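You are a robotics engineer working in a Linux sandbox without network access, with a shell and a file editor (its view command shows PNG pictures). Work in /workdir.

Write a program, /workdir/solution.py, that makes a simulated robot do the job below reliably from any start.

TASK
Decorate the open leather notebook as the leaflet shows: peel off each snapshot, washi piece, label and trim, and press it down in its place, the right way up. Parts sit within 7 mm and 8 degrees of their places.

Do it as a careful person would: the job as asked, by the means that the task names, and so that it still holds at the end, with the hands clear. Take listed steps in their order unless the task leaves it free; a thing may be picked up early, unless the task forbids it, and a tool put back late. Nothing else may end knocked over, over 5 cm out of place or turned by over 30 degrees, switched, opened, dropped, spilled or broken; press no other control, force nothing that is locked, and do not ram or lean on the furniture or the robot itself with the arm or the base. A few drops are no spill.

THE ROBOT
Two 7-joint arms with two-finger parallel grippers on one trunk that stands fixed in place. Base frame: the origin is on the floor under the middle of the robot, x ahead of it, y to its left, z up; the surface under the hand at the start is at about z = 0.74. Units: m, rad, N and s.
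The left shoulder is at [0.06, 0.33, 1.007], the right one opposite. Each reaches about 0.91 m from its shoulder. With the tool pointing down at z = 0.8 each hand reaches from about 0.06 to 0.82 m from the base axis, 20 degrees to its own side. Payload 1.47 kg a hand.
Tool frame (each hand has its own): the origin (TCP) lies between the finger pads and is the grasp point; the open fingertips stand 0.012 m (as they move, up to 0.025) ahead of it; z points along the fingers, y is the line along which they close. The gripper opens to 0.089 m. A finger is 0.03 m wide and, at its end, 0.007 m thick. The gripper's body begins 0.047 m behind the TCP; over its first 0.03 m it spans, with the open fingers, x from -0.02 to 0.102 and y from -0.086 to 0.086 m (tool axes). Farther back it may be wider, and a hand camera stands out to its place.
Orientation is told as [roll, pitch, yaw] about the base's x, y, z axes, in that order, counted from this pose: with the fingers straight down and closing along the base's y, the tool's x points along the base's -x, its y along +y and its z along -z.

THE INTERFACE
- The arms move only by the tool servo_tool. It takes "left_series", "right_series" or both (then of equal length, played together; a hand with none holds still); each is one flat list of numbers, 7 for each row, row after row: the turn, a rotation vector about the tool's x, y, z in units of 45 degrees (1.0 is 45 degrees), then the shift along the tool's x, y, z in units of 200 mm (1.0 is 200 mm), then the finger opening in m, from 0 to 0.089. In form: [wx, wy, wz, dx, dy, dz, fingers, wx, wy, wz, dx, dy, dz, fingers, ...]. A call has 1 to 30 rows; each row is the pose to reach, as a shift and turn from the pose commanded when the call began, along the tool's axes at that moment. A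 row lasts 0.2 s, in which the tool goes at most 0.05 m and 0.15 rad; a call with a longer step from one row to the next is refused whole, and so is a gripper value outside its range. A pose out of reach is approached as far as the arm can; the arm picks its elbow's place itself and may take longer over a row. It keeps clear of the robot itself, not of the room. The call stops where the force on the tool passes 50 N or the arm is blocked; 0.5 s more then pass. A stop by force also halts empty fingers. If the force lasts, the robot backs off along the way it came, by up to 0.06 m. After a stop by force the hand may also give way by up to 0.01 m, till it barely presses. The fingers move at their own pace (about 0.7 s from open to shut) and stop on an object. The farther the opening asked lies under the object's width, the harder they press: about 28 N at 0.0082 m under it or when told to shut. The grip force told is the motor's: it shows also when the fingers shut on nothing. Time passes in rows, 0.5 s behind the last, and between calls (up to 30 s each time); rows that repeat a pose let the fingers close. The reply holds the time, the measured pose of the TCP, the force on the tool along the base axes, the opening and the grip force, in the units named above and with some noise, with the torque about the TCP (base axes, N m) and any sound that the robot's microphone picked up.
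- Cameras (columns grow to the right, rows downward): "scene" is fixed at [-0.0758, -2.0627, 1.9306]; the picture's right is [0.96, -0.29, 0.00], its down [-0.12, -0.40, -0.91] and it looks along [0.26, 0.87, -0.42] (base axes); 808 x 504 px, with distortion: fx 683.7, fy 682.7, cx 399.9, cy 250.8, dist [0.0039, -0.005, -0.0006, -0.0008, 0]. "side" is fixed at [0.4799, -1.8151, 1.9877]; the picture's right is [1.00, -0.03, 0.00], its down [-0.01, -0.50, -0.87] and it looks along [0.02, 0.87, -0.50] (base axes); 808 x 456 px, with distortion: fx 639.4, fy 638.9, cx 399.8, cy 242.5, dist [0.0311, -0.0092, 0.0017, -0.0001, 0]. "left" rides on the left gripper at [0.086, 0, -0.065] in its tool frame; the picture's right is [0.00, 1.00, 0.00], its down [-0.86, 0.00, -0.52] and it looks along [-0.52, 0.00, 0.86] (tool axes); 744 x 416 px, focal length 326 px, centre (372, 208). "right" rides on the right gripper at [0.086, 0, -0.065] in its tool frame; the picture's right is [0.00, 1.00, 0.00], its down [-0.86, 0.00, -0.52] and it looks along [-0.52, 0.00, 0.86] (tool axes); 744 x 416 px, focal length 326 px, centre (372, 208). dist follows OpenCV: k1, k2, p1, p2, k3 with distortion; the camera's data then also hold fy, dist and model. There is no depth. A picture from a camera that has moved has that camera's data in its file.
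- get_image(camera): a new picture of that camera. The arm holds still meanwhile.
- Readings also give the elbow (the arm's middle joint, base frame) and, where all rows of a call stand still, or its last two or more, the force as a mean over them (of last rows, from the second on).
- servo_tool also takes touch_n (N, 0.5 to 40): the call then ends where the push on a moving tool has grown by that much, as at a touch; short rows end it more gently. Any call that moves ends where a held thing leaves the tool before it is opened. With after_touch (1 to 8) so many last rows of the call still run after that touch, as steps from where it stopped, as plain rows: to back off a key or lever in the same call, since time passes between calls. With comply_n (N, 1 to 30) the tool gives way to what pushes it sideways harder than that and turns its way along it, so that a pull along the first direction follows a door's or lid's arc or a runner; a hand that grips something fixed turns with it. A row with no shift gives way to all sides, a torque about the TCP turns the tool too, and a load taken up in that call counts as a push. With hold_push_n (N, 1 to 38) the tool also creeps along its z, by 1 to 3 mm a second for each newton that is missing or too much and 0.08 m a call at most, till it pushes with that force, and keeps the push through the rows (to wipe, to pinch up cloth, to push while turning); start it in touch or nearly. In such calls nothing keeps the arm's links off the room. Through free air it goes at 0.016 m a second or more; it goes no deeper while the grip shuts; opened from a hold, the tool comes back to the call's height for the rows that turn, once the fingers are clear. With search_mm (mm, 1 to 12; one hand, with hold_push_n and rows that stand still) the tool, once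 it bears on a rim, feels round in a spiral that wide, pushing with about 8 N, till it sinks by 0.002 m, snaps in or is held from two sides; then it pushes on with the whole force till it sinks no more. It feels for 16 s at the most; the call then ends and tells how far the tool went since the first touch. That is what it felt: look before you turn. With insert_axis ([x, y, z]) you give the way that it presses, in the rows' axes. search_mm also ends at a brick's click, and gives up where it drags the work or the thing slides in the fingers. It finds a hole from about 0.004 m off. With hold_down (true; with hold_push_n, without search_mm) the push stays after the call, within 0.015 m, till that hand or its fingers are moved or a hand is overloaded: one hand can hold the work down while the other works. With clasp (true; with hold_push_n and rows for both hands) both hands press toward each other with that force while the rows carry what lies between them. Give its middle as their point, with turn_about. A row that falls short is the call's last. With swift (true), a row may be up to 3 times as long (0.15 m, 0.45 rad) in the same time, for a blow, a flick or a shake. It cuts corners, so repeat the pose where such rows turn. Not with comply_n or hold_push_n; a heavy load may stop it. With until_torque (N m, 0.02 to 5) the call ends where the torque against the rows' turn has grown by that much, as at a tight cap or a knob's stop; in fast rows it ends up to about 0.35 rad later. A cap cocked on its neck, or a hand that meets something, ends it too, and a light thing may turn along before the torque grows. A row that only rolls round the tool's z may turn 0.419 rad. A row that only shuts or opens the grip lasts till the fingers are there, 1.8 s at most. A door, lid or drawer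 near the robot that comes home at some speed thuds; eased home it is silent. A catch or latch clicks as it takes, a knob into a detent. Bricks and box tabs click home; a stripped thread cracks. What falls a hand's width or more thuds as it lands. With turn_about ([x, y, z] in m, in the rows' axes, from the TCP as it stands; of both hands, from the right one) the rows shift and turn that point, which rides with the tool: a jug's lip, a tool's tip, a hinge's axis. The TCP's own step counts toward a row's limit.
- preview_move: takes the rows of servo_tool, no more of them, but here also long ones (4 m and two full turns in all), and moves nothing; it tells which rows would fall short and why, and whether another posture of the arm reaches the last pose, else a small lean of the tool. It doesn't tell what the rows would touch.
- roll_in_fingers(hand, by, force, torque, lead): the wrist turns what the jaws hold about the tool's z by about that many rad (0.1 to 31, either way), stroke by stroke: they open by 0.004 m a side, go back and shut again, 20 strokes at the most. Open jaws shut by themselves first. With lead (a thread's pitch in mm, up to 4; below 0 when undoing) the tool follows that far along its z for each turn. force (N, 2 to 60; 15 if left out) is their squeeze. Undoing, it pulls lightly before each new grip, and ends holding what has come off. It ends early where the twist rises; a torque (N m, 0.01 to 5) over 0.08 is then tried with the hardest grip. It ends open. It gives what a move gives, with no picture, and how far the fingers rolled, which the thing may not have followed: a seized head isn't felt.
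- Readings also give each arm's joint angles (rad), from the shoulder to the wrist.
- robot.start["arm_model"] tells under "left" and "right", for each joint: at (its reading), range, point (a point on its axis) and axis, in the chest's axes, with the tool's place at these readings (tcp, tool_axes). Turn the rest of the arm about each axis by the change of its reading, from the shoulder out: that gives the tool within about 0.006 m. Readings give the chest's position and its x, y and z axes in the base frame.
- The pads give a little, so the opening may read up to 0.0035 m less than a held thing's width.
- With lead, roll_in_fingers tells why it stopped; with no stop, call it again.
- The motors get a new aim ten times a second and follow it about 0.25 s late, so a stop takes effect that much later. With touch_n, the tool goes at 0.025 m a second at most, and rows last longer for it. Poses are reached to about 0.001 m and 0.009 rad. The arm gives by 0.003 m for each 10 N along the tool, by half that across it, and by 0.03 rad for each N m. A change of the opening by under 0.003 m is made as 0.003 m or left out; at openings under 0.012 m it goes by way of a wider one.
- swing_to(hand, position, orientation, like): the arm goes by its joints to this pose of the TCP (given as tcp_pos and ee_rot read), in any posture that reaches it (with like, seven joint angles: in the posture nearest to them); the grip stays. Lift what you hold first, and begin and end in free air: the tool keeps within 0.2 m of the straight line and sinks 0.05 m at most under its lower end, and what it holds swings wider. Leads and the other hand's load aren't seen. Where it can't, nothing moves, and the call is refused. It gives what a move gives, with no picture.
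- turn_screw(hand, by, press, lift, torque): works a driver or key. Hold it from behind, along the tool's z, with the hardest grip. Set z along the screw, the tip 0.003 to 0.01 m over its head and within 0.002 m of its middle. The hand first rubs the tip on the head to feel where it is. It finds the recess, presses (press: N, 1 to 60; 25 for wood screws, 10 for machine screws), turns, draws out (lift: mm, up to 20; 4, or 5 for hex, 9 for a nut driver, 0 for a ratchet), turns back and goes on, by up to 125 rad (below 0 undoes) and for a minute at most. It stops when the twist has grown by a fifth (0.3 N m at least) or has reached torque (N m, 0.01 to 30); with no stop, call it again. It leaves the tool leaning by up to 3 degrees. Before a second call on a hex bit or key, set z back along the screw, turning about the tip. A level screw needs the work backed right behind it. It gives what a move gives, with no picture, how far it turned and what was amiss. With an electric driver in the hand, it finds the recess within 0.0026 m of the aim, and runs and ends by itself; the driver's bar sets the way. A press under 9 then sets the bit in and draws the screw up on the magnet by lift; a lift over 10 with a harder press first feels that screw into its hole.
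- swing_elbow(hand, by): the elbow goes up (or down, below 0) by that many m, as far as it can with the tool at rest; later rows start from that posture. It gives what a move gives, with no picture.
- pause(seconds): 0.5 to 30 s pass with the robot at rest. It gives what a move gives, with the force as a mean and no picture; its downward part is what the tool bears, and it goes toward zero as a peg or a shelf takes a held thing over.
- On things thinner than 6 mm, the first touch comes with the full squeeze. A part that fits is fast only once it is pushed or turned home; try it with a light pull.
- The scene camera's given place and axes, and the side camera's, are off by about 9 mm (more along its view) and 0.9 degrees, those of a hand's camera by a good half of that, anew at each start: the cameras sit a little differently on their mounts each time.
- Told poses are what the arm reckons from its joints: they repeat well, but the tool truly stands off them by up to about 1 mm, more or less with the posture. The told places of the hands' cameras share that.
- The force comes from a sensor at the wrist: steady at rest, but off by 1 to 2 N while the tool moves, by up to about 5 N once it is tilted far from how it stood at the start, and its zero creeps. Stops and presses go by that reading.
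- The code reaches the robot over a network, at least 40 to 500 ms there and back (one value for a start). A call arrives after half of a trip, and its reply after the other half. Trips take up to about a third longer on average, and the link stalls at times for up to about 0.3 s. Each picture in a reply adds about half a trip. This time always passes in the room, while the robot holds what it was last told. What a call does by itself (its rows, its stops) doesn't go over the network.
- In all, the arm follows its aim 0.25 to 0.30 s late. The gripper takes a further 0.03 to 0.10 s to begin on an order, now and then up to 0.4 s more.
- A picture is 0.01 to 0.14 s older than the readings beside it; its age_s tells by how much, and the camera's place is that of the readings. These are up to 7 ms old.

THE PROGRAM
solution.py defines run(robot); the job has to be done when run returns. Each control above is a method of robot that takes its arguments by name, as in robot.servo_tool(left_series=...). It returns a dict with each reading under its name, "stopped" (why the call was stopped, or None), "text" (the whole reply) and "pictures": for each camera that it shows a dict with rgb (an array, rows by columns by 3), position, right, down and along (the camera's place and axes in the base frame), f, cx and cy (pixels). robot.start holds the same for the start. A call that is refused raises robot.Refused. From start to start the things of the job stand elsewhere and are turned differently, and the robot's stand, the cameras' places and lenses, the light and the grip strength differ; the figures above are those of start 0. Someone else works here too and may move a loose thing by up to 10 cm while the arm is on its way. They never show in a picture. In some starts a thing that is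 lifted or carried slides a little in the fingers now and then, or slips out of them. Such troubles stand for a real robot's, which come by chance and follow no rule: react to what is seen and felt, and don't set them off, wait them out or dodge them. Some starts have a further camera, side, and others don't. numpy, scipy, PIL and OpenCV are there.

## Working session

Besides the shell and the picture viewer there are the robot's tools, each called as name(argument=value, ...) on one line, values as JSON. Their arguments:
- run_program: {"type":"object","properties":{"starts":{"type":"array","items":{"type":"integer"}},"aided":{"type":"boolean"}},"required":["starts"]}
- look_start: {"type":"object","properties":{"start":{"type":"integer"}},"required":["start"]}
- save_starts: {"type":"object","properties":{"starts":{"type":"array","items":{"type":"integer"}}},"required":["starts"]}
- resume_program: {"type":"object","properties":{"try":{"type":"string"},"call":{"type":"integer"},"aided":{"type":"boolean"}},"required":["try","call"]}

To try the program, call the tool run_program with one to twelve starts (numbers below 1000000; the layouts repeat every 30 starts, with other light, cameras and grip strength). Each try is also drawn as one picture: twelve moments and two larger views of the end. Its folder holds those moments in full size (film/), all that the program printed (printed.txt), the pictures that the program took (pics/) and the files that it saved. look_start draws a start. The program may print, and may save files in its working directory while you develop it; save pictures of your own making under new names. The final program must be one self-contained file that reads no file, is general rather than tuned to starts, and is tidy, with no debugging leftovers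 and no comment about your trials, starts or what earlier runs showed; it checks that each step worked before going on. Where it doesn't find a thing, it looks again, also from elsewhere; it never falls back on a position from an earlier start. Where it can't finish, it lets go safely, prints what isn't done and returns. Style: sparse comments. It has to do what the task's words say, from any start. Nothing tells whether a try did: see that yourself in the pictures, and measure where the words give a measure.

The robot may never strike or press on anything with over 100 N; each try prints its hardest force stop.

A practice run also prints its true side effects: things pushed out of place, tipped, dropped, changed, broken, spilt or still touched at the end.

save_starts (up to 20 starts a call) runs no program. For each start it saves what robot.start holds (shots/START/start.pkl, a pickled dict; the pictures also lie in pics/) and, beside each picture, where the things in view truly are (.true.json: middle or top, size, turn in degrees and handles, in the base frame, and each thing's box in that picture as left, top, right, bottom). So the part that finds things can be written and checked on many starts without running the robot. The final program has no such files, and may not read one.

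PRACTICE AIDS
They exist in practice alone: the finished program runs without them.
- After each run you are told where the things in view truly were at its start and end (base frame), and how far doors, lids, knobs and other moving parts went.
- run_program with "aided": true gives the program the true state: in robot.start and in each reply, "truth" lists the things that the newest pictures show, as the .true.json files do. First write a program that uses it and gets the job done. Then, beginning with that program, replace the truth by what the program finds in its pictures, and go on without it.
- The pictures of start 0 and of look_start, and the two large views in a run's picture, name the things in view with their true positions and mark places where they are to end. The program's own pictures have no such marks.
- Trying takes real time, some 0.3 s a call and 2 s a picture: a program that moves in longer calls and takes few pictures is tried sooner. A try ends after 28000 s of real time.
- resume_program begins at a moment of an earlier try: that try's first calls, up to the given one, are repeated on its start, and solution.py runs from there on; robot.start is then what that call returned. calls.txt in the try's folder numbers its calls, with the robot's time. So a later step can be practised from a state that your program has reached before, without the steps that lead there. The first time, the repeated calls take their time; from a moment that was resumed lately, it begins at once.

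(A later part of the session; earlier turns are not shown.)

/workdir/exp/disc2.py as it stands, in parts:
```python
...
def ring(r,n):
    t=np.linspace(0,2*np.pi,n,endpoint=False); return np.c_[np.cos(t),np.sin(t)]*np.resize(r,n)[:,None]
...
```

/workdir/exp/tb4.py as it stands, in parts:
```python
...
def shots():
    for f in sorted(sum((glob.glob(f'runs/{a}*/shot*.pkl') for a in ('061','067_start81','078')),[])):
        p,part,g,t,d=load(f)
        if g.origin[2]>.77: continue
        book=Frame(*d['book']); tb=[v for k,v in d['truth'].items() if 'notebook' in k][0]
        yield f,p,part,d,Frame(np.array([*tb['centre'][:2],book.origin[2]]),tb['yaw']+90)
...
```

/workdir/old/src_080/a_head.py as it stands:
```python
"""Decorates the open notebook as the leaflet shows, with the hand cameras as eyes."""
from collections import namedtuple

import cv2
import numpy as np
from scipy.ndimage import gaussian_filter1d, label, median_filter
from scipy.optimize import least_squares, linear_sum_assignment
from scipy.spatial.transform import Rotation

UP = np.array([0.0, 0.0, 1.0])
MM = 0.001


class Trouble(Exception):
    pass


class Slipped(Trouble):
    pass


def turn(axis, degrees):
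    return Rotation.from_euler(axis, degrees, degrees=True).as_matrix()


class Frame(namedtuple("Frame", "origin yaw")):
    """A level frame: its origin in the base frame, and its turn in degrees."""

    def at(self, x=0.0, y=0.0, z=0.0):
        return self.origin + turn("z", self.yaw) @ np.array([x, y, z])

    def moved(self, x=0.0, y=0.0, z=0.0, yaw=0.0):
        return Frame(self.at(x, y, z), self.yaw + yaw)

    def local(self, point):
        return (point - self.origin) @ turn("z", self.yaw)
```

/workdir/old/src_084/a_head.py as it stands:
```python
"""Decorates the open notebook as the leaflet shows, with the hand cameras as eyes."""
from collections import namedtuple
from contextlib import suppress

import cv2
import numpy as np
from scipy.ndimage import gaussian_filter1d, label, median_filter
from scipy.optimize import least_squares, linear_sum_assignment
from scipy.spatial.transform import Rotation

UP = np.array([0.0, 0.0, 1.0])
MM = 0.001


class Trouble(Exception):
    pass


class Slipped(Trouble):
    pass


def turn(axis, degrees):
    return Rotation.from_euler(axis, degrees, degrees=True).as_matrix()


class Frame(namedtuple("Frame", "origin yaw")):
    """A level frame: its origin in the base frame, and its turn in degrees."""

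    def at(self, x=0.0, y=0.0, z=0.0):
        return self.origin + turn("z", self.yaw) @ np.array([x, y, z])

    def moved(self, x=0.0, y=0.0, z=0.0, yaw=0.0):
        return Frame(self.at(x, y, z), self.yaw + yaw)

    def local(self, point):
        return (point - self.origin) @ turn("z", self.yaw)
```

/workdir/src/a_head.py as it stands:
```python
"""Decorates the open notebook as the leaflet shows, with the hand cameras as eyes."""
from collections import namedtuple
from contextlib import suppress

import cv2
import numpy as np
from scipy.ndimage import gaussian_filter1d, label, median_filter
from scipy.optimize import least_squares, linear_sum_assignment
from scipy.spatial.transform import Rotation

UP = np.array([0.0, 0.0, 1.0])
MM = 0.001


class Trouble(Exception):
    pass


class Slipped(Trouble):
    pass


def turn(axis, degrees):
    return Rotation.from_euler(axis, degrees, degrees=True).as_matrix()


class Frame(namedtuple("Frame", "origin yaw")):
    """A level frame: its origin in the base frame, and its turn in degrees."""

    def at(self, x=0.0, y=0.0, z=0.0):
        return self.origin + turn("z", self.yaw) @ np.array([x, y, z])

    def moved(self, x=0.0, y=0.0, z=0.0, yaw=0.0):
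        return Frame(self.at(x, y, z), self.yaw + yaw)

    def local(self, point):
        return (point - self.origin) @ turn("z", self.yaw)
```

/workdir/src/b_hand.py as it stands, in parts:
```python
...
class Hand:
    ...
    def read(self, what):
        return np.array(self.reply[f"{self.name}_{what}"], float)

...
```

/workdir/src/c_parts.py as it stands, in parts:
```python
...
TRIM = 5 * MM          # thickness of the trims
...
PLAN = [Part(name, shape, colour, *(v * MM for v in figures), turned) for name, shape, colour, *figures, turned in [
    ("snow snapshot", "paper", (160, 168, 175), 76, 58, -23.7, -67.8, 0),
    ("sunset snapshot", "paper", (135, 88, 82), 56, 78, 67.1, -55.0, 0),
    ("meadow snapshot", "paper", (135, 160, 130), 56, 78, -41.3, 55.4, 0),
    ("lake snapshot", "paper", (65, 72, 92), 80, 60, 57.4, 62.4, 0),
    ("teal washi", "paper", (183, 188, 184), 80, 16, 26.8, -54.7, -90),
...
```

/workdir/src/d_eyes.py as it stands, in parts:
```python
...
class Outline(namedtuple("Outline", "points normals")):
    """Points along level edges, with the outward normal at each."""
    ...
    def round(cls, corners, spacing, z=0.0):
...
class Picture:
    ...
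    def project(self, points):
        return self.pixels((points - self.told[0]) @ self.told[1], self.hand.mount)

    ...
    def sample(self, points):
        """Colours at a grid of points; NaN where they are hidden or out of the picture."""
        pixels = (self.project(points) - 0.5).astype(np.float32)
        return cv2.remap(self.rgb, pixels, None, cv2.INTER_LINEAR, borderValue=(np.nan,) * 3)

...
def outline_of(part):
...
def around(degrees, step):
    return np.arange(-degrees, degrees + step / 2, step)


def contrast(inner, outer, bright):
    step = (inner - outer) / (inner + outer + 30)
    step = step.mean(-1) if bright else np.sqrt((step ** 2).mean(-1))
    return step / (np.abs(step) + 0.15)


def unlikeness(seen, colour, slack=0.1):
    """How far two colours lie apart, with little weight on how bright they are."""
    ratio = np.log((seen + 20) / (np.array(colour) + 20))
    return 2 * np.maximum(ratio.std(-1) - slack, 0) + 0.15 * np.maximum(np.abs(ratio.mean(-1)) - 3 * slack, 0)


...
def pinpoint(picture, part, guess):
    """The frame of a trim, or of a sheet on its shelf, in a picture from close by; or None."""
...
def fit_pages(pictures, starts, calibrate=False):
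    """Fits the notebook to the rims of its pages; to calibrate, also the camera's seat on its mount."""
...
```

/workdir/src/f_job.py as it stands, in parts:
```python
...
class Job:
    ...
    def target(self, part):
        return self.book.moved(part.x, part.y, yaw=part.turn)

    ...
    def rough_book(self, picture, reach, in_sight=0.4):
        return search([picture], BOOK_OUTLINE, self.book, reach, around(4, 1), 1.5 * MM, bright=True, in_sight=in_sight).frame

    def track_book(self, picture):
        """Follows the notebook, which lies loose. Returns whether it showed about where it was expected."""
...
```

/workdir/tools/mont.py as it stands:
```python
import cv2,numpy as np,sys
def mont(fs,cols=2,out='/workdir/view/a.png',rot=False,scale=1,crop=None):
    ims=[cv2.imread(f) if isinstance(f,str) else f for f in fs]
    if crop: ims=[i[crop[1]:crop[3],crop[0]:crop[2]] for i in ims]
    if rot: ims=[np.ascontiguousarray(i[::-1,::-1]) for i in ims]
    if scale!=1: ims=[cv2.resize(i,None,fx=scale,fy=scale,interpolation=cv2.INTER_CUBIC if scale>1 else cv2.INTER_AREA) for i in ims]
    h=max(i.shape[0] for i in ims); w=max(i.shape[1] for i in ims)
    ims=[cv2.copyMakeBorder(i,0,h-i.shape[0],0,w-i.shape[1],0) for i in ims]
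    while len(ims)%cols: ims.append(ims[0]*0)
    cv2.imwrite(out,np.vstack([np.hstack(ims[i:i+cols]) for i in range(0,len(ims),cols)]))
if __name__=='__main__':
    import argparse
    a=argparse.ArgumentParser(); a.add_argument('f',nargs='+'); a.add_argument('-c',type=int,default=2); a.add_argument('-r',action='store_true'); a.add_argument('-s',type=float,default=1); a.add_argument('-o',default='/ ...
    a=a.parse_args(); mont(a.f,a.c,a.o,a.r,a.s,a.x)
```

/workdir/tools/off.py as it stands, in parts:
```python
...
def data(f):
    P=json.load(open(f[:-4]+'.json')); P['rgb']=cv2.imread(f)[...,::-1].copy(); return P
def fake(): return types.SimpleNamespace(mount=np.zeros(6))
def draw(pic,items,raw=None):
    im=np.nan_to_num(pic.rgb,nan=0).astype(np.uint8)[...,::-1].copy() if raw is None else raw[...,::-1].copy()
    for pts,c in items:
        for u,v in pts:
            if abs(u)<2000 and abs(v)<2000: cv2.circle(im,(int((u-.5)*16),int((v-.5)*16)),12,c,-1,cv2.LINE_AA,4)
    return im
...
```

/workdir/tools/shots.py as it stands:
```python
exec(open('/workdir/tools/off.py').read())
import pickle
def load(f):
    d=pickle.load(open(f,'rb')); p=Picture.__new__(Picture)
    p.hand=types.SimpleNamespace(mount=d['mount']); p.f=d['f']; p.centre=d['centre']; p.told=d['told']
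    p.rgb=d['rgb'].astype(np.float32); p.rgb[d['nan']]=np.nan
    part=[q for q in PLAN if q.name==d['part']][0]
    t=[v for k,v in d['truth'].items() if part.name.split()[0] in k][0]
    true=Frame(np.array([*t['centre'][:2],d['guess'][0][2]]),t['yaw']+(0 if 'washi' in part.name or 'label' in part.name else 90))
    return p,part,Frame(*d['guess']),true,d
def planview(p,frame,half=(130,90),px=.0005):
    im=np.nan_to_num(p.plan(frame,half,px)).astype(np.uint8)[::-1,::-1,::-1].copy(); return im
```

View /workdir/view/a.png

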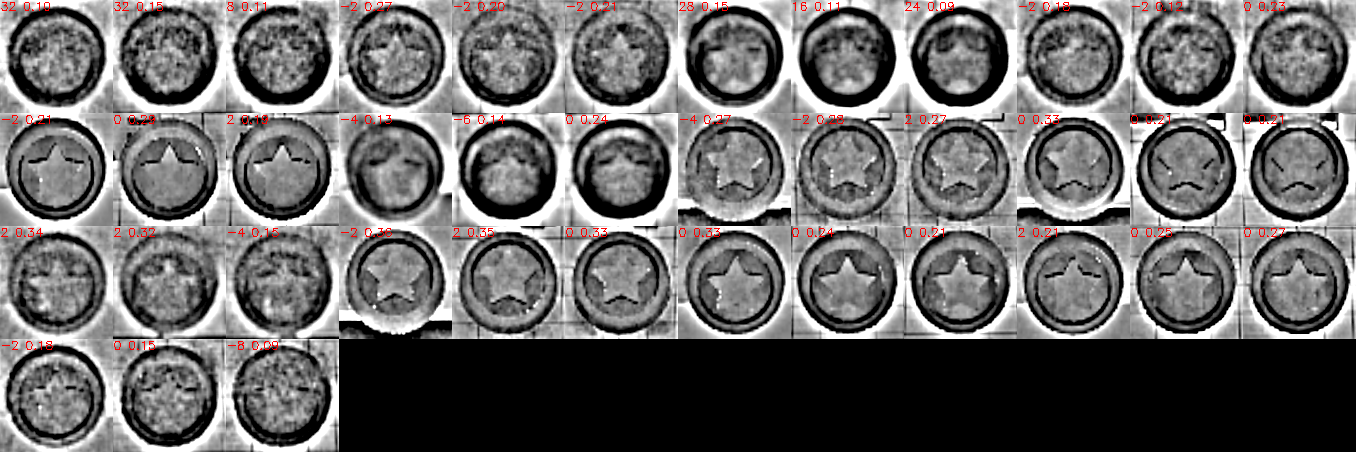

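```bash
cd /workdir && cat > exp/disc6.py <<'E'
__name__='x'
exec(open('/workdir/exp/disc2.py').read())
def est(p,part,fr,R=6.8,k=.48,w=1.,wi=.5,base=0.,sh=1.,out=.15,z=TRIM,lim=99):
    if 'wax' in part.name: o=Outline.round(ring([R*MM,R*k*MM],10),.5*MM,z); span=36
    else:
        c=np.c_[ring(3.4*MM,8)[1::2],[z]*4]; o=Outline(c,np.cross(c,UP)/3.4/MM*2); span=45
    keep=np.linalg.norm(o.points[:,:2],axis=1)<lim*MM; o=Outline(o.points[keep],o.normals[keep])
    eye=p.told[0]-fr.origin; eye=eye*[1,1,0]; eye/=np.linalg.norm(eye)
    shifts=np.array([(a,b,0) for a in around(sh,.25) for b in around(sh,.25)])*MM
    yaws=around(span,2); sc=[]
    for yaw in yaws:
        P,N=(c@turn('z',fr.yaw+yaw).T for c in o)
        W=(N@eye).clip(0)+base if 'wax' in part.name else np.ones(len(P))
        a,b,c=(np.log(p.sample(fr.origin+P+shifts[:,None]+(d+out)*MM*N)@np.float32([.6,.3,.1])+10) for d in(-w,0,w))
        sc.append((wi*a+(1-wi)*c-b)@W/np.linalg.norm(W))
    sc=np.array(sc); return yaws,(sc.max(1)-sc.mean())/sc.std()
def test(name,show=False,**k):
    e=[];s=[];z=[]
    for f,p,part,fr in D:
        if name not in part.name: continue
        yaws,sc=est(p,part,fr,**k); e.append(yaws[sc.argmax()]); s.append(sc.max()); z.append(sc[np.abs(yaws)<5].max()-sc[np.abs(yaws)>14].max())
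    e=np.array(e);s=np.array(s); print(name,k,e.mean().round(1),e.std().round(1),np.sort(np.abs(e))[-6:].round(0),s.min().round(2),s.mean().round(2),'margin',np.sort(z)[[0,1,2,4,9,19]].round(2).tolist(),flush=True)
if len(sys.argv)>1:
  test('mint')
  for k in(dict(),dict(wi=.7),dict(wi=1),dict(w=1.5),dict(w=1.5,wi=.7),dict(base=.2),dict(sh=1.5),dict(sh=.75),dict(R=7.2),dict(R=7.2,k=.45),dict(R=7.2,k=.42),dict(lim=6),dict(lim=5.5),dict(lim=6,w=1.3,wi=.6),dict(out=0),dict(out=.3)): test('wax',**k)
E
sed -i '1i import sys' exp/disc6.py; time python3 exp/disc6.py 1
```

```text
mint {} 5.5 1.5 [ 7.  7.  7.  7.  7. 11.] 3.22 4.08 margin [0.59, 0.63, 0.66, 0.79, 0.93, 1.42]
wax {} -0.2 2.2 [2. 2. 4. 6. 6. 8.] 2.91 3.84 margin [0.53, 0.61, 0.84, 0.89, 1.37, 1.8]
wax {'wi': 0.7} 0.3 1.4 [2. 2. 2. 4. 4. 4.] 3.1 3.94 margin [1.04, 1.06, 1.09, 1.21, 1.56, 1.98]
wax {'wi': 1} 0.2 1.6 [2. 4. 4. 4. 4. 4.] 2.67 3.72 margin [0.48, 0.88, 1.39, 1.41, 1.57, 2.11]
wax {'w': 1.5} 0.4 2.6 [4. 4. 6. 6. 8. 8.] 2.46 3.33 margin [0.3, 0.36, 0.51, 0.8, 1.05, 1.48]
wax {'w': 1.5, 'wi': 0.7} 0.1 2.4 [2. 4. 6. 6. 6. 8.] 2.67 3.44 margin [0.81, 0.83, 0.97, 1.15, 1.39, 1.72]
wax {'base': 0.2} 0.1 2.2 [2. 2. 4. 6. 6. 8.] 2.92 3.78 margin [0.37, 0.55, 0.57, 0.95, 1.25, 1.73]
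wax {'sh': 1.5} -0.2 2.2 [2. 2. 4. 6. 6. 8.] 2.9 4.22 margin [-0.11, 0.46, 0.63, 0.82, 1.17, 1.67]
wax {'sh': 0.75} -0.1 1.7 [2. 2. 2. 4. 4. 6.] 2.77 3.59 margin [0.63, 0.81, 0.92, 1.14, 1.46, 1.87]
wax {'R': 7.2} -0.2 2.0 [2. 2. 4. 6. 6. 6.] 3.05 4.04 margin [0.57, 0.57, 0.83, 1.0, 1.47, 1.92]
wax {'R': 7.2, 'k': 0.45} -0.6 2.8 [ 2.  6.  6.  6.  6. 12.] 2.9 3.73 margin [0.19, 0.49, 0.57, 0.67, 1.21, 1.36]
wax {'R': 7.2, 'k': 0.42} -0.4 3.6 [ 4.  6.  6.  6. 12. 14.] 2.54 3.49 margin [-0.07, 0.02, 0.08, 0.46, 0.77, 1.04]
wax {'lim': 6} 0.3 2.8 [ 2.  4.  4.  6.  6. 12.] 2.82 3.52 margin [0.09, 0.66, 0.66, 0.69, 0.98, 1.38]
wax {'lim': 5.5} 0.3 3.0 [ 4.  4.  4.  6.  6. 12.] 2.7 3.42 margin [-0.03, 0.48, 0.54, 0.7, 0.85, 1.23]
wax {'lim': 6, 'w': 1.3, 'wi': 0.6} 0.4 2.9 [ 2.  4.  6.  6.  6. 12.] 2.62 3.33 margin [0.06, 0.55, 0.7, 0.82, 1.06, 1.39]
wax {'out': 0} 0.2 3.4 [ 2.  4.  4.  6.  6. 18.] 2.86 3.84 margin [-0.16, 0.37, 0.86, 1.03, 1.24, 1.91]
wax {'out': 0.3} -0.1 1.7 [2. 2. 2. 4. 4. 6.] 2.93 3.91 margin [0.39, 0.66, 0.8, 0.9, 1.32, 1.77]
real	0m31.305s
user	0m30.922s
sys	0m0.179s
```

```bash
cd /workdir && cat tools/ed.py && cat > tools/end.py <<'E'
# usage: lines on stdin: "start: x y yaw x y yaw ..." (mm, deg) in the order of the run's report
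import sys,numpy as np
exec(open('/workdir/src/a_head.py').read()); exec(open('/workdir/src/c_parts.py').read())
order='lake meadow sunset snow beige teal red blue yellow pink wax gold purple mint'.split()
P=[[p for p in PLAN if p.name.split()[0]==k][0] for k in order]
for line in sys.stdin:
    if ':' not in line: continue
    n,v=line.split(':'); v=np.array(v.split(),float).reshape(14,3)
    yaw=np.array([t+(0 if 'washi' in p.name or 'label' in p.name else 90)-p.turn for p,t in zip(P,v[:,2])])
    w=np.array([1]*10+[4]*4)[:,None]
    loc=np.array([[p.x,p.y] for p in P])*1e3
    by=np.median(yaw); best=None
    for by in np.arange(by-.7,by+.71,.1):
        d=v[:,:2]-loc@turn('z',by)[:2,:2].T; o=(d*w).sum(0)/w.sum(); c=(w*(d-o)**2).sum()
        if best is None or c<best[0]: best=c,by,o,np.linalg.norm(d-o,axis=1)
    _,by,o,e=best; k=np.argsort(-e)[:3]; a=np.abs(yaw-by)
    print(n,'book',o.round(1),round(by,1),'| worst mm',[(order[i],round(float(e[i]),1)) for i in k],'| worst deg',order[a.argmax()],round(a.max(),1))
E
python3 tools/end.py <<'E'
141: 499 20 -90 397 11 -90 505 -99 -90 414 -113 -90 441 15 -90 465 -97 -90 367 -101 -90 496 -26 0 354 34 -90 344 -114 -90 354 -15 -90 394 -61 -91 435 -62 -89 346 -65 -69
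110: 553 163 -90 452 155 -90 561 48 -90 472 32 -90 496 161 -90 521 47 -90 424 42 -90 552 117 0 407 178 -90 402 29 -90 407 127 -90 451 81 -91 490 83 -90 405 78 -90
94: 496 175 -91 396 169 -91 503 55 -90 413 46 -90 441 170 -91 462 59 -91 365 54 -90 496 130 -1 353 187 -91 342 45 -94 350 141 -91 394 95 -91 433 94 -91 348 90 -91
145: 554 209 -91 454 201 -91 562 88 -89 469 78 -91 498 204 -91 522 92 -91 422 87 -90 552 161 -1 412 220 -91 401 74 -91 407 172 -91 452 128 -91 489 127 -91 405 122 -90
E
grep -v 'servo_tool\|get_image' runs/084_start94/calls.txt | tr '\n' ';' | cut -c1-2500; ls runs/084_start94/pics/*.png | xargs -n1 basename | tr '\n' ' '; echo;  ls runs/084_start145/pics/*.png | xargs -n1 basename | tr '\n' ' '
```

```text
def sub(f,a,b):
    s=open(f).read(); assert s.count(a)==1,(f,a,s.count(a)); open(f,'w').write(s.replace(a,b))
def between(f,a,z,b):
    s=open(f).read(); assert s.count(a)==1,(f,a,s.count(a)); i=s.index(a); j=s.index(z,i+1); open(f,'w').write(s[:i]+b+s[j:])
A,B,C,D,S,J=[f'/workdir/src/{n}.py' for n in('a_head','b_hand','c_parts','d_eyes','e_sheet','f_job')]
141 book [438.8 -42.3] -0.7 | worst mm [('snow', 3.2), ('meadow', 2.8), ('lake', 2.2)] | worst deg mint 21.7
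110 book [494.6 101.8] 0.2 | worst mm [('yellow', 3.5), ('meadow', 2.3), ('mint', 2.1)] | worst deg gold 1.2
94 book [437.6 113.4] -0.9 | worst mm [('pink', 3.2), ('sunset', 2.5), ('mint', 2.5)] | worst deg pink 3.1
145 book [494.9 146. ] -0.5 | worst mm [('yellow', 2.6), ('sunset', 2.5), ('mint', 2.0)] | worst deg sunset 1.5
1 4.2 s swing_to;2 7.5 s swing_to;4 13.0 s swing_to;5 17.1 s swing_to;13 27.5 s swing_to;14 30.8 s swing_to;15 33.3 s swing_to;33 65.3 s swing_to;43 85.1 s swing_to;44 87.9 s swing_to;48 97.5 s swing_to;50 103.0 s preview_move;82 164.9 s swing_to;83 168.7 s swing_to;85 170.3 s preview_move;96 189.4 s swing_to;97 191.5 s swing_to;98 194.8 s swing_to;99 198.5 s swing_to;123 244.4 s swing_to;125 250.4 s preview_move;159 314.1 s swing_to;160 316.2 s swing_to;161 319.7 s swing_to;163 321.4 s preview_move;172 337.8 s swing_to;173 339.9 s swing_to;174 344.3 s swing_to;175 346.9 s swing_to;198 392.1 s swing_to;200 397.4 s preview_move;228 455.2 s swing_to;229 459.5 s swing_to;231 460.6 s preview_move;240 482.5 s swing_to;241 486.3 s swing_to;266 534.6 s swing_to;267 536.7 s swing_to;268 540.8 s swing_to;270 541.9 s preview_move;279 560.9 s swing_to;280 563.8 s swing_to;301 601.7 s swing_to;302 605.8 s swing_to;304 606.9 s preview_move;313 626.1 s swing_to;314 628.0 s swing_to;334 664.3 s swing_to;335 666.4 s swing_to;336 668.7 s swing_to;338 670.3 s preview_move;361 710.4 s swing_to;362 714.5 s swing_to;364 717.5 s swing_to;365 720.8 s swing_to;373 733.8 s swing_to;374 737.1 s swing_to;375 738.8 s swing_to;377 740.0 s preview_move;389 760.3 s swing_to;390 763.3 s swing_to;392 765.0 s preview_move;401 780.4 s swing_to;402 782.0 s swing_to;403 784.2 s swing_to;424 816.5 s preview_move;445 844.9 s preview_move;466 874.4 s swing_to;467 877.7 s swing_to;469 878.9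 s preview_move;489 908.5 s swing_to;490 912.1 s swing_to;492 913.2 s preview_move;512 942.1 s swing_to;
000_left.png 000_right.png 000_scene.png 000_side.png 010_left.png 011_right.png 015_left.png 016_right.png 030_left.png 033_left.png 035_left.png 038_left.png 040_left.png 045_right.png 048_right.png 050_right.png 053_right.png 059_right.png 066_left.png 077_left.png 081_left.png 089_left.png 102_left.png 109_left.png 133_left.png 136_left.png 144_left.png 156_left.png 162_right.png 174_right.png 177_right.png 185_right.png 196_right.png 204_left.png 226_left.png 230_left.png 236_left.png 247_left.png 253_right.png 263_right.png 266_right.png 273_right.png 280_right.png 287_right.png 299_right.png 302_right.png 307_right.png 314_right.png 321_right.png 329_left.png 340_left.png 344_left.png 350_left.png 357_left.png 365_left.png 376_left.png 380_left.png 386_left.png 393_left.png 401_right.png 410_right.png 413_right.png 419_right.png 430_left.png 431_right.png 434_left.png 435_right.png 442_left.png 450_left.png 457_left.png 471_left.png 474_left.png 480_left.png 487_left.png 491_left.png 498_left.png 504_left.png 509_left.png 513_left.png 519_left.png 525_left.png 530_left.png 538_left.png 544_left.png 550_left.png 555_left.png 561_left.png 568_left.png 574_left.png 579_left.png 
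000_left.png 000_right.png 000_scene.png 000_side.png 009_left.png 010_right.png 015_left.png 016_right.png 030_left.png 033_left.png 036_left.png 038_left.png 041_left.png 047_right.png 049_right.png 056_right.png 059_right.png 061_right.png 070_left.png 082_left.png 086_left.png 094_left.png 107_left.png 111_left.png 134_left.png 138_left.png 146_left.png 158_left.png 166_left.png 180_left.png 184_left.png 190_left.png 202_left.png 208_left.png 218_left.png 222_left.png 228_left.png 239_left.png 245_right.png 255_right.png 258_right.png 264_right.png 272_right.png 279_left.png 289_left.png 292_left.png 299_left.png 306_left.png 314_left.png 328_left.png 331_left.png 337_left.png 345_left.png 351_left.png 363_left.png 366_left.png 372_left.png 380_left.png 384_left.png 395_left.png 399_left.png 405_left.png 412_left.png 420_left.png 429_left.png 432_left.png 441_left.png 449_left.png 453_left.png 459_left.png 465_left.png 471_left.png 475_left.png 481_left.png 487_left.png 500_left.png 501_right.png 506_left.png 507_right.png 510_left.png 514_left.png 519_left.png 524_left.png 530_left.png 536_left.png 541_left.png 548_left.png 555_left.png 561_left.png 566_left.png 572_left.png 578_left.png 585_left.png 590_left.png 
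```

```bash
cd /workdir && cat > tools/sheet.py <<'E'
import sys,glob
from PIL import Image,ImageDraw
d=sys.argv[1]; fs=[glob.glob(f'/workdir/runs/{d}/pics/{n}_*.png')[0] for n in sys.argv[2:]]
W=Image.new('RGB',(744*2,416*((len(fs)+1)//2)))
for k,f in enumerate(fs):
    im=Image.open(f).convert('RGB'); ImageDraw.Draw(im).text((4,4),f.split('/')[-1],fill='yellow'); W.paste(im,((k%2)*744,(k//2)*416))
W.save('/workdir/view/a.png')
E
python3 tools/sheet.py 084_start94 401 410 413 419 442 450 && cp view/a.png view/b.png; python3 tools/sheet.py 084_start145 487 510 514 519 524 530
```

```text
(no output)
```

View /workdir/view/b.png

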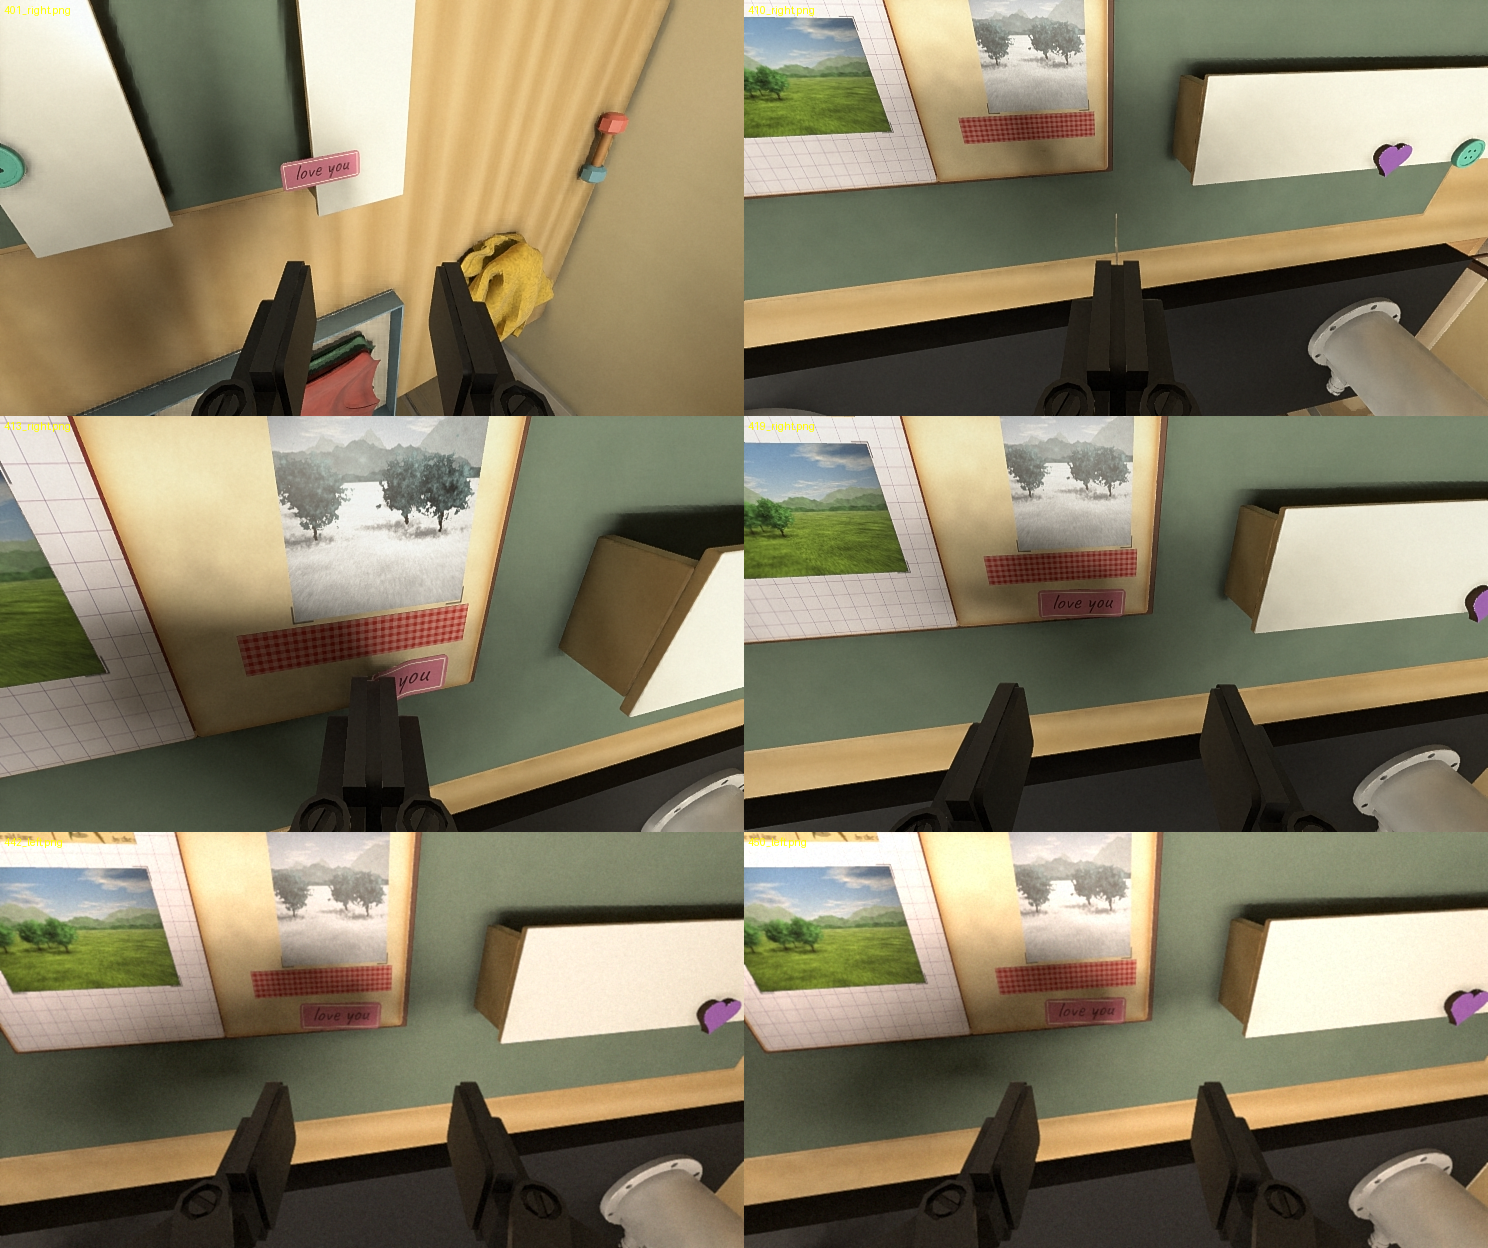

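View /workdir/view/a.png

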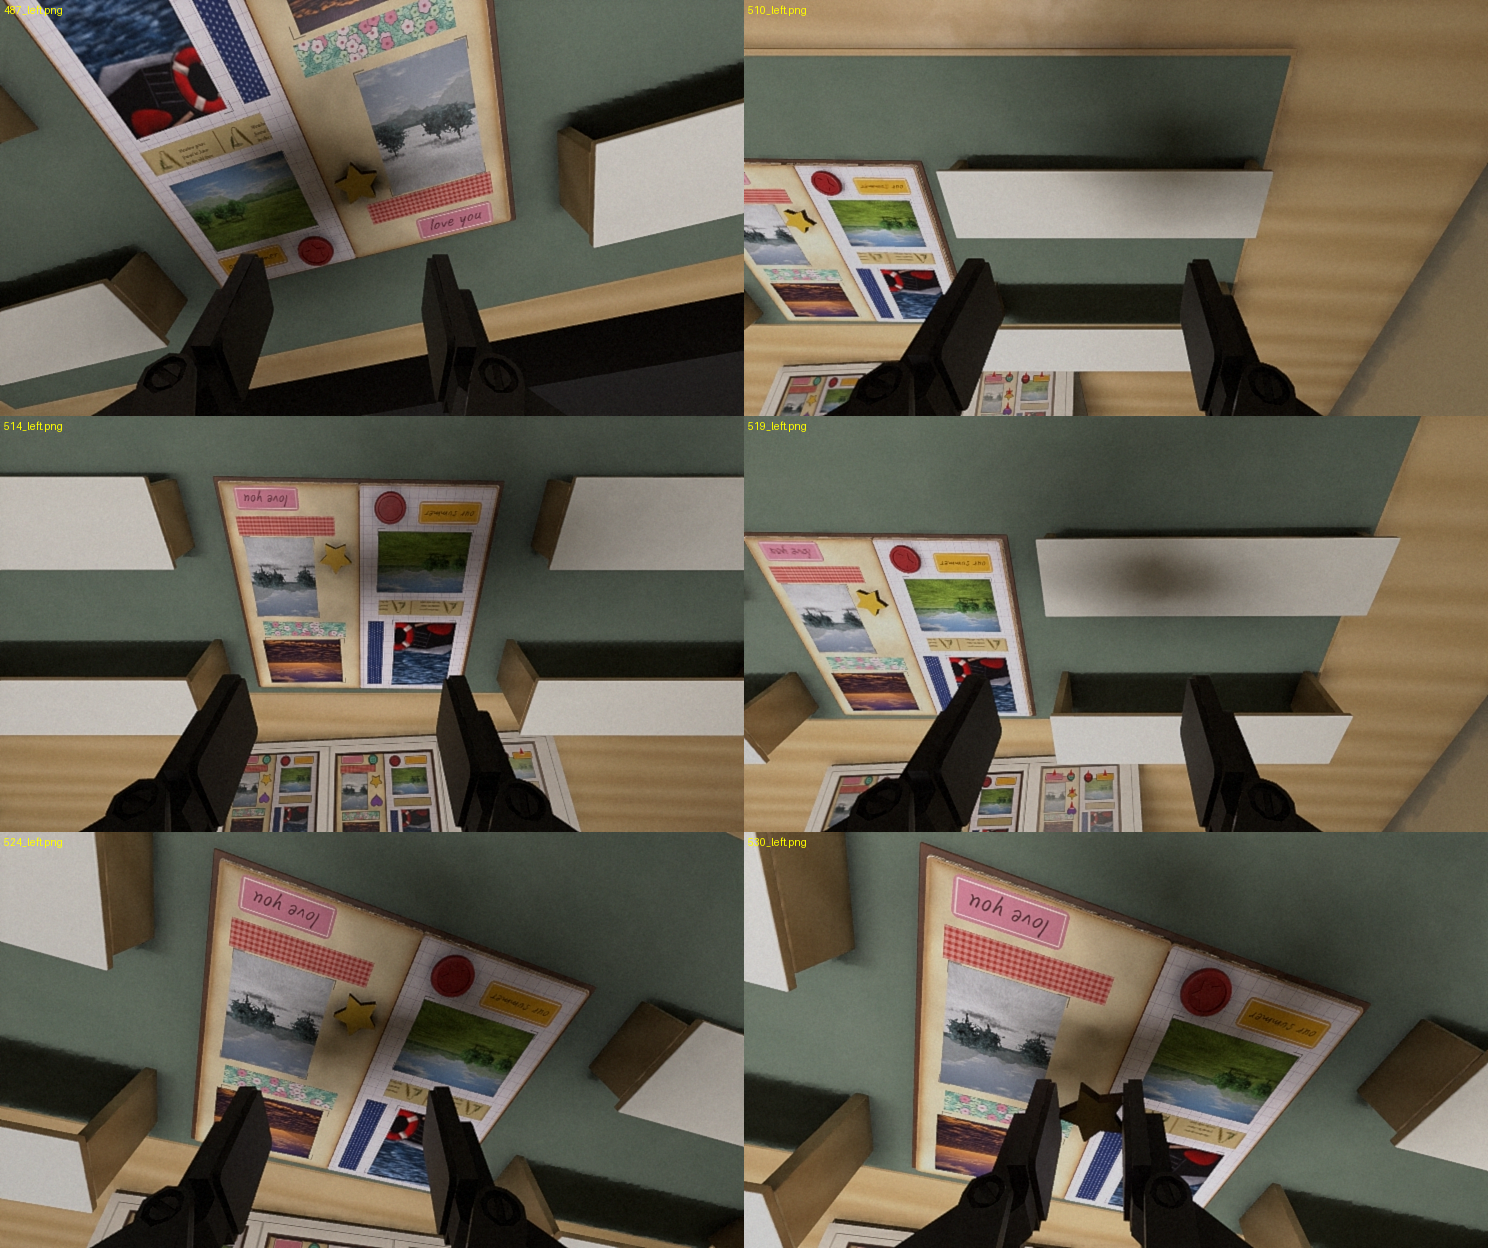

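```bash
cd /workdir && cat tools/off.py; cat runs/084_start145/pics/487_left.json; echo; ls runs/084_start145/pics | sed -n '/47[0-9]_/p;/48[0-9]_/p' | tr '\n' ' '; sed -n '425,450p' runs/084_start145/calls.txt | tr '\n' ';'
```

```text
import json,glob,sys,re,types
exec(''.join(open(f'/workdir/src/{n}.py').read() for n in('a_head','b_hand','c_parts','d_eyes','e_sheet','f_job')))
np.set_printoptions(precision=2,suppress=True,linewidth=200)
def data(f):
    P=json.load(open(f[:-4]+'.json')); P['rgb']=cv2.imread(f)[...,::-1].copy(); return P
def fake(): return types.SimpleNamespace(mount=np.zeros(6))
def draw(pic,items,raw=None):
    im=np.nan_to_num(pic.rgb,nan=0).astype(np.uint8)[...,::-1].copy() if raw is None else raw[...,::-1].copy()
    for pts,c in items:
        for u,v in pts:
            if abs(u)<2000 and abs(v)<2000: cv2.circle(im,(int((u-.5)*16),int((v-.5)*16)),12,c,-1,cv2.LINE_AA,4)
    return im
sys.path.insert(0,'/workdir/tools')
from mont import mont
{"position": [0.5314, 0.0991, 0.9301], "right": [-0.3142, -0.9494, 0.0007], "down": [-0.8105, 0.2687, 0.5205], "along": [-0.4943, 0.1629, -0.8539], "f": 326.1, "cx": 372.0, "cy": 208.0, "age_s": 0.043}
471_left.json 471_left.png 475_left.json 475_left.png 481_left.json 481_left.png 487_left.json 487_left.png 425 884.4 s servo_tool;426 884.8 s get_image;427 887.0 s servo_tool;428 889.2 s servo_tool;429 890.5 s servo_tool;430 892.2 s servo_tool;431 894.7 s servo_tool;432 896.2 s swing_to;433 900.5 s swing_to;434 901.6 s servo_tool;435 903.8 s swing_to;436 908.1 s swing_to;437 909.4 s servo_tool;438 909.8 s get_image;439 910.4 s get_image;440 913.5 s servo_tool;441 917.9 s swing_to;442 921.3 s swing_to;443 922.5 s servo_tool;444 922.8 s get_image;445 923.4 s get_image;446 928.0 s swing_to;447 930.3 s servo_tool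;448 930.7 s get_image;449 934.4 s swing_to;450 938.8 s swing_to;
```

```bash
cd /workdir && cat > exp/re1.py <<'E'
exec(open('/workdir/tools/off.py').read())
def pics(run,ns,h,w): return [Picture(h,data(glob.glob(f'runs/{run}/pics/{n:03d}_*.png')[0]),w) for n in ns]
def calib(run,ns,book):
    h=fake(); ps=pics(run,ns,h,.089); j=Job.__new__(Job); j.book=book
    fit=fit_pages(ps,[j.rough_book(p,.025) for p in ps],True); print('mount',h.mount*1e3,fit); return h
LAST=[]; _s=search
def search(*a,**k): r=_s(*a,**k); LAST.append(r); return r
if __name__=='__main__':
    h=calib('084_start145',[15,30,33,36,38,41],Frame(np.array([.49,.15,.753]),0))
    j=Job.__new__(Job); j.book=Frame(np.array([.495,.146,.753]),-.5); star=PLAN[11]
    out=[]
    for n,w in((475,.06),(487,.06),(524,.06)):
        p=pics('084_start145',[n],h,w)[0]
        if n>475: print(j.track_book(p),j.book); g=j.target(star)
        else: g=Frame(np.array([.388,.51,.787]),0)
        f=pinpoint(p,star,g); print(n,g.local(f.origin)*1e3,f.yaw-g.yaw,LAST[-2].score)
        o=outline_of(star); uv=p.project(f.origin+o.points@turn('z',f.yaw).T); c=uv.mean(0).astype(int)
        im=draw(p,[(uv,(255,0,0))]); out.append(cv2.resize(im[c[1]-60:c[1]+60,c[0]-60:c[0]+60],None,fx=3,fy=3))
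    im=cv2.imread('runs/084_start145/pics/481_left.png'); out.append(cv2.resize(im[220:340,292:412],None,fx=3,fy=3)*2)
    cv2.imwrite('view/a.png',np.hstack(out))
E
python3 exp/re1.py
```

```text
mount [ 9.03  0.77 -7.44  3.57  3.1  -5.41] Fit(frame=Frame(origin=array([0.49, 0.15, 0.75]), yaw=np.float64(0.22605390837957687)), score=np.float64(0.9416326530612245), support=np.int64(2307))
475 [0.5  0.02 0.  ] 1.0 0.5441599669262747
True Frame(origin=array([0.49, 0.15, 0.75]), yaw=np.float64(-0.5830545589416705))
487 [-3.75 13.66  0.  ] 22.5 0.373642022357725
True Frame(origin=array([0.49, 0.15, 0.75]), yaw=np.float64(-0.5389572058883034))
524 [-1.93 -0.07  0.  ] -4.0 0.4198914235126617
```

View /workdir/view/a.png

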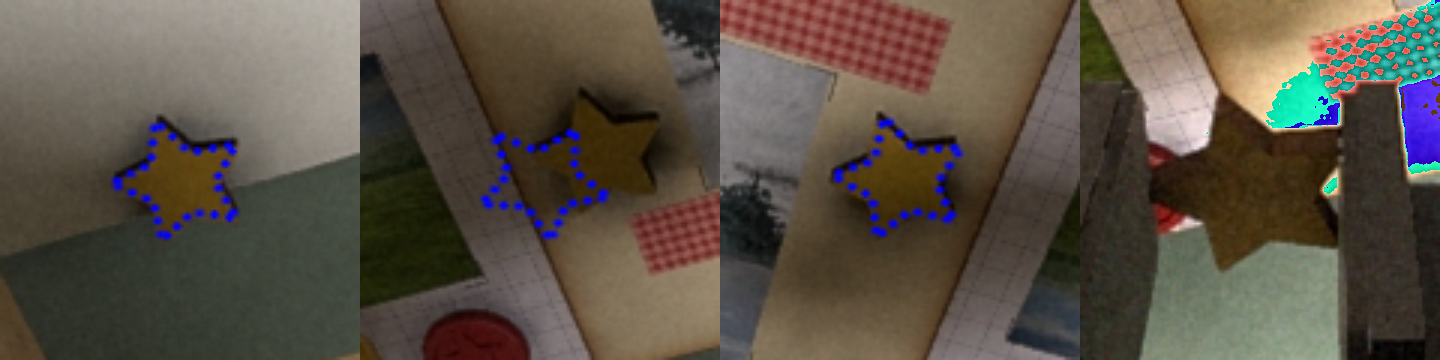

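```bash
cd /workdir && cat > exp/tr1.py <<'E'
__name__='x'
exec(open('/workdir/tools/shots.py').read())
src=open('/workdir/exp/re1.py').read().split("LAST=[]")[0].split('\n',1)[1]; exec(src)
import os
T=[]
for f in sorted(glob.glob('runs/*/shot*.pkl')):
    try: p,part,g,t,d=load(f)
    except Exception as e: continue
    if part.shape=='paper' or '067_start34/shot059' in f or '067_start34/shot060' in f: continue
    if np.linalg.norm(g.local(t.origin)[:2])<.014 and abs(g.yaw-t.yaw)<20: T.append((f,p,part,g,t))
h=fake(); h.mount=np.array([9.03,.77,-7.44,3.57,3.1,-5.41])*1e-3
g=Frame(np.array([.4945,.146,.753]),-.6).moved(PLAN[11].x,PLAN[11].y)
for n in(487,524): T.append((str(n),pics('084_start145',[n],h,.06)[0],PLAN[11],g,g.moved(-.002,0,yaw=-3)))
def maps(pic,outline,guess,reach,turns,pixel,colour,fn):
    steps=np.ceil(np.ones(2)*reach/pixel).astype(int); rim=int(np.linalg.norm(outline.points[:,:2],axis=1).max()/pixel)+4; size=2*steps+1
    plan=pic.plan(guess.moved(z=TRIM),steps+rim,pixel); tones=plan.mean(-1); white=np.percentile(np.r_[tones[tones>0],50],90)
    def window(cell):
        i,j=rim+np.round(cell[:2]).astype(int); return plan[i:i+size[0],j:j+size[1]]
    out=[]
    for yaw in turns:
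        total,seen,inside=0,0,0
        for point,normal in zip(*(c@turn('z',yaw).T for c in outline)):
            v=np.array(fn(*(window(point/pixel+side*1.4*normal) for side in(-1,1)),colour)); vis=np.isfinite(v[0])
            total=total+np.where(vis,v,0); seen=seen+vis; inside=inside+np.nan_to_num(window(.6*point/pixel))*vis[...,None]
        out.append([*(total/np.maximum(seen,.4*len(outline.points))),unlikeness(inside/np.maximum(seen,1)[...,None]*230/white,colour)])
    return np.array(out)
def fn(a,b,colour):
    step=(a-b)/(a+b+30); hue=np.log(colour)-np.log(colour).mean(); s=step@hue/np.linalg.norm(hue)
    return [contrast(a,b,False),s/(np.abs(s)+.15),s/(np.abs(s)+.05)]
if not os.path.exists('/tmp/tr1.pkl'):
    R=[]
    for f,p,part,g,t in T:
        turns=around(24*(part.shape!='disc'),4); M=maps(p,outline_of(part),g,16*MM,turns,MM,part.colour,fn)
        x,y=np.mgrid[-16:17,-16:17]; e=g.local(t.origin)*1e3; d=np.hypot(x-e[0],y-e[1])[None]; a=np.abs(turns+g.yaw-t.yaw)[:,None,None]*(part.shape!='disc')
        R.append((f,part.name,g.origin[2]>.77,M,(d<2.6)&(a<5),(d>5)|(a>12)))
    pickle.dump(R,open('/tmp/tr1.pkl','wb'))
R=pickle.load(open('/tmp/tr1.pkl','rb'))
for w in([1,0,0,-1],[1,1,0,-1],[1,0,1,-1],[.5,0,1,-1],[0,0,1,-1],[.5,0,.5,-1],[.7,0,.7,-1],[.5,0,1,-.5]):
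    print(w)
    for name in('wax seal','gold star','purple heart','mint button'):
        s=np.array([[(S:=np.einsum('ykij,k->yij',M,w))[tr].max(),S[fa].max()] for f,n,sh,M,tr,fa in R if n==name])
        print('   ',name[:4],len(s),'true min',s[:,0].min().round(2),'false max',s[:,1].max().round(2),'margins',np.sort(s[:,0]-s[:,1])[[0,1,2,len(s)//2]])
E
rm -f /tmp/tr1.pkl; time python3 exp/tr1.py
```

```text
[1, 0, 0, -1]
    wax  39 true min 0.44 false max 0.48 margins [0.02 0.03 0.04 0.14]
    gold 53 true min 0.3 false max 0.48 margins [-0.08 -0.03  0.01  0.09]
    purp 40 true min 0.39 false max 0.46 margins [0.03 0.03 0.03 0.05]
    mint 37 true min 0.43 false max 0.43 margins [0.07 0.08 0.08 0.12]
[1, 1, 0, -1]
    wax  39 true min 1.07 false max 0.76 margins [0.38 0.44 0.47 0.59]
    gold 53 true min 0.8 false max 0.77 margins [0.24 0.3  0.31 0.39]
    purp 40 true min 0.82 false max 0.79 margins [0.09 0.09 0.1  0.15]
    mint 37 true min 0.89 false max 0.7 margins [0.33 0.34 0.37 0.46]
[1, 0, 1, -1]
    wax  39 true min 1.28 false max 0.93 margins [0.4  0.48 0.5  0.67]
    gold 53 true min 1.02 false max 0.9 margins [0.31 0.37 0.38 0.48]
    purp 40 true min 1.03 false max 1.01 margins [0.09 0.11 0.11 0.18]
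    mint 37 true min 1.15 false max 0.84 margins [0.39 0.41 0.46 0.58]
[0.5, 0, 1, -1]
    wax  39 true min 0.94 false max 0.7 margins [0.31 0.37 0.39 0.52]
    gold 53 true min 0.75 false max 0.69 margins [0.21 0.28 0.28 0.4 ]
    purp 40 true min 0.8 false max 0.78 margins [0.08 0.09 0.09 0.14]
    mint 37 true min 0.9 false max 0.65 margins [0.35 0.38 0.4  0.52]
[0, 0, 1, -1]
    wax  39 true min 0.6 false max 0.47 margins [0.22 0.26 0.27 0.38]
    gold 53 true min 0.48 false max 0.48 margins [0.12 0.17 0.2  0.31]
    purp 40 true min 0.55 false max 0.56 margins [0.06 0.07 0.07 0.11]
    mint 37 true min 0.64 false max 0.46 margins [0.3  0.33 0.34 0.44]
[0.5, 0, 0.5, -1]
    wax  39 true min 0.52 false max 0.45 margins [0.16 0.19 0.2  0.27]
    gold 53 true min 0.37 false max 0.44 margins [0.03 0.09 0.12 0.22]
    purp 40 true min 0.48 false max 0.5 margins [0.05 0.05 0.06 0.09]
    mint 37 true min 0.56 false max 0.42 margins [0.2  0.21 0.23 0.29]
[0.7, 0, 0.7, -1]
    wax  39 true min 0.82 false max 0.64 margins [0.25 0.31 0.34 0.43]
    gold 53 true min 0.63 false max 0.62 margins [0.14 0.21 0.23 0.32]
    purp 40 true min 0.7 false max 0.71 margins [0.06 0.08 0.08 0.13]
    mint 37 true min 0.79 false max 0.59 margins [0.27 0.29 0.32 0.41]
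[0.5, 0, 1, -0.5]
    wax  39 true min 1.06 false max 0.73 margins [0.35 0.4  0.42 0.59]
    gold 53 true min 0.88 false max 0.7 margins [0.34 0.34 0.36 0.42]
    purp 40 true min 0.82 false max 0.79 margins [0.07 0.09 0.09 0.14]
    mint 37 true min 0.92 false max 0.65 margins [0.34 0.38 0.4  0.52]
real	0m8.974s
user	0m6.774s
sys	0m1.358s
```

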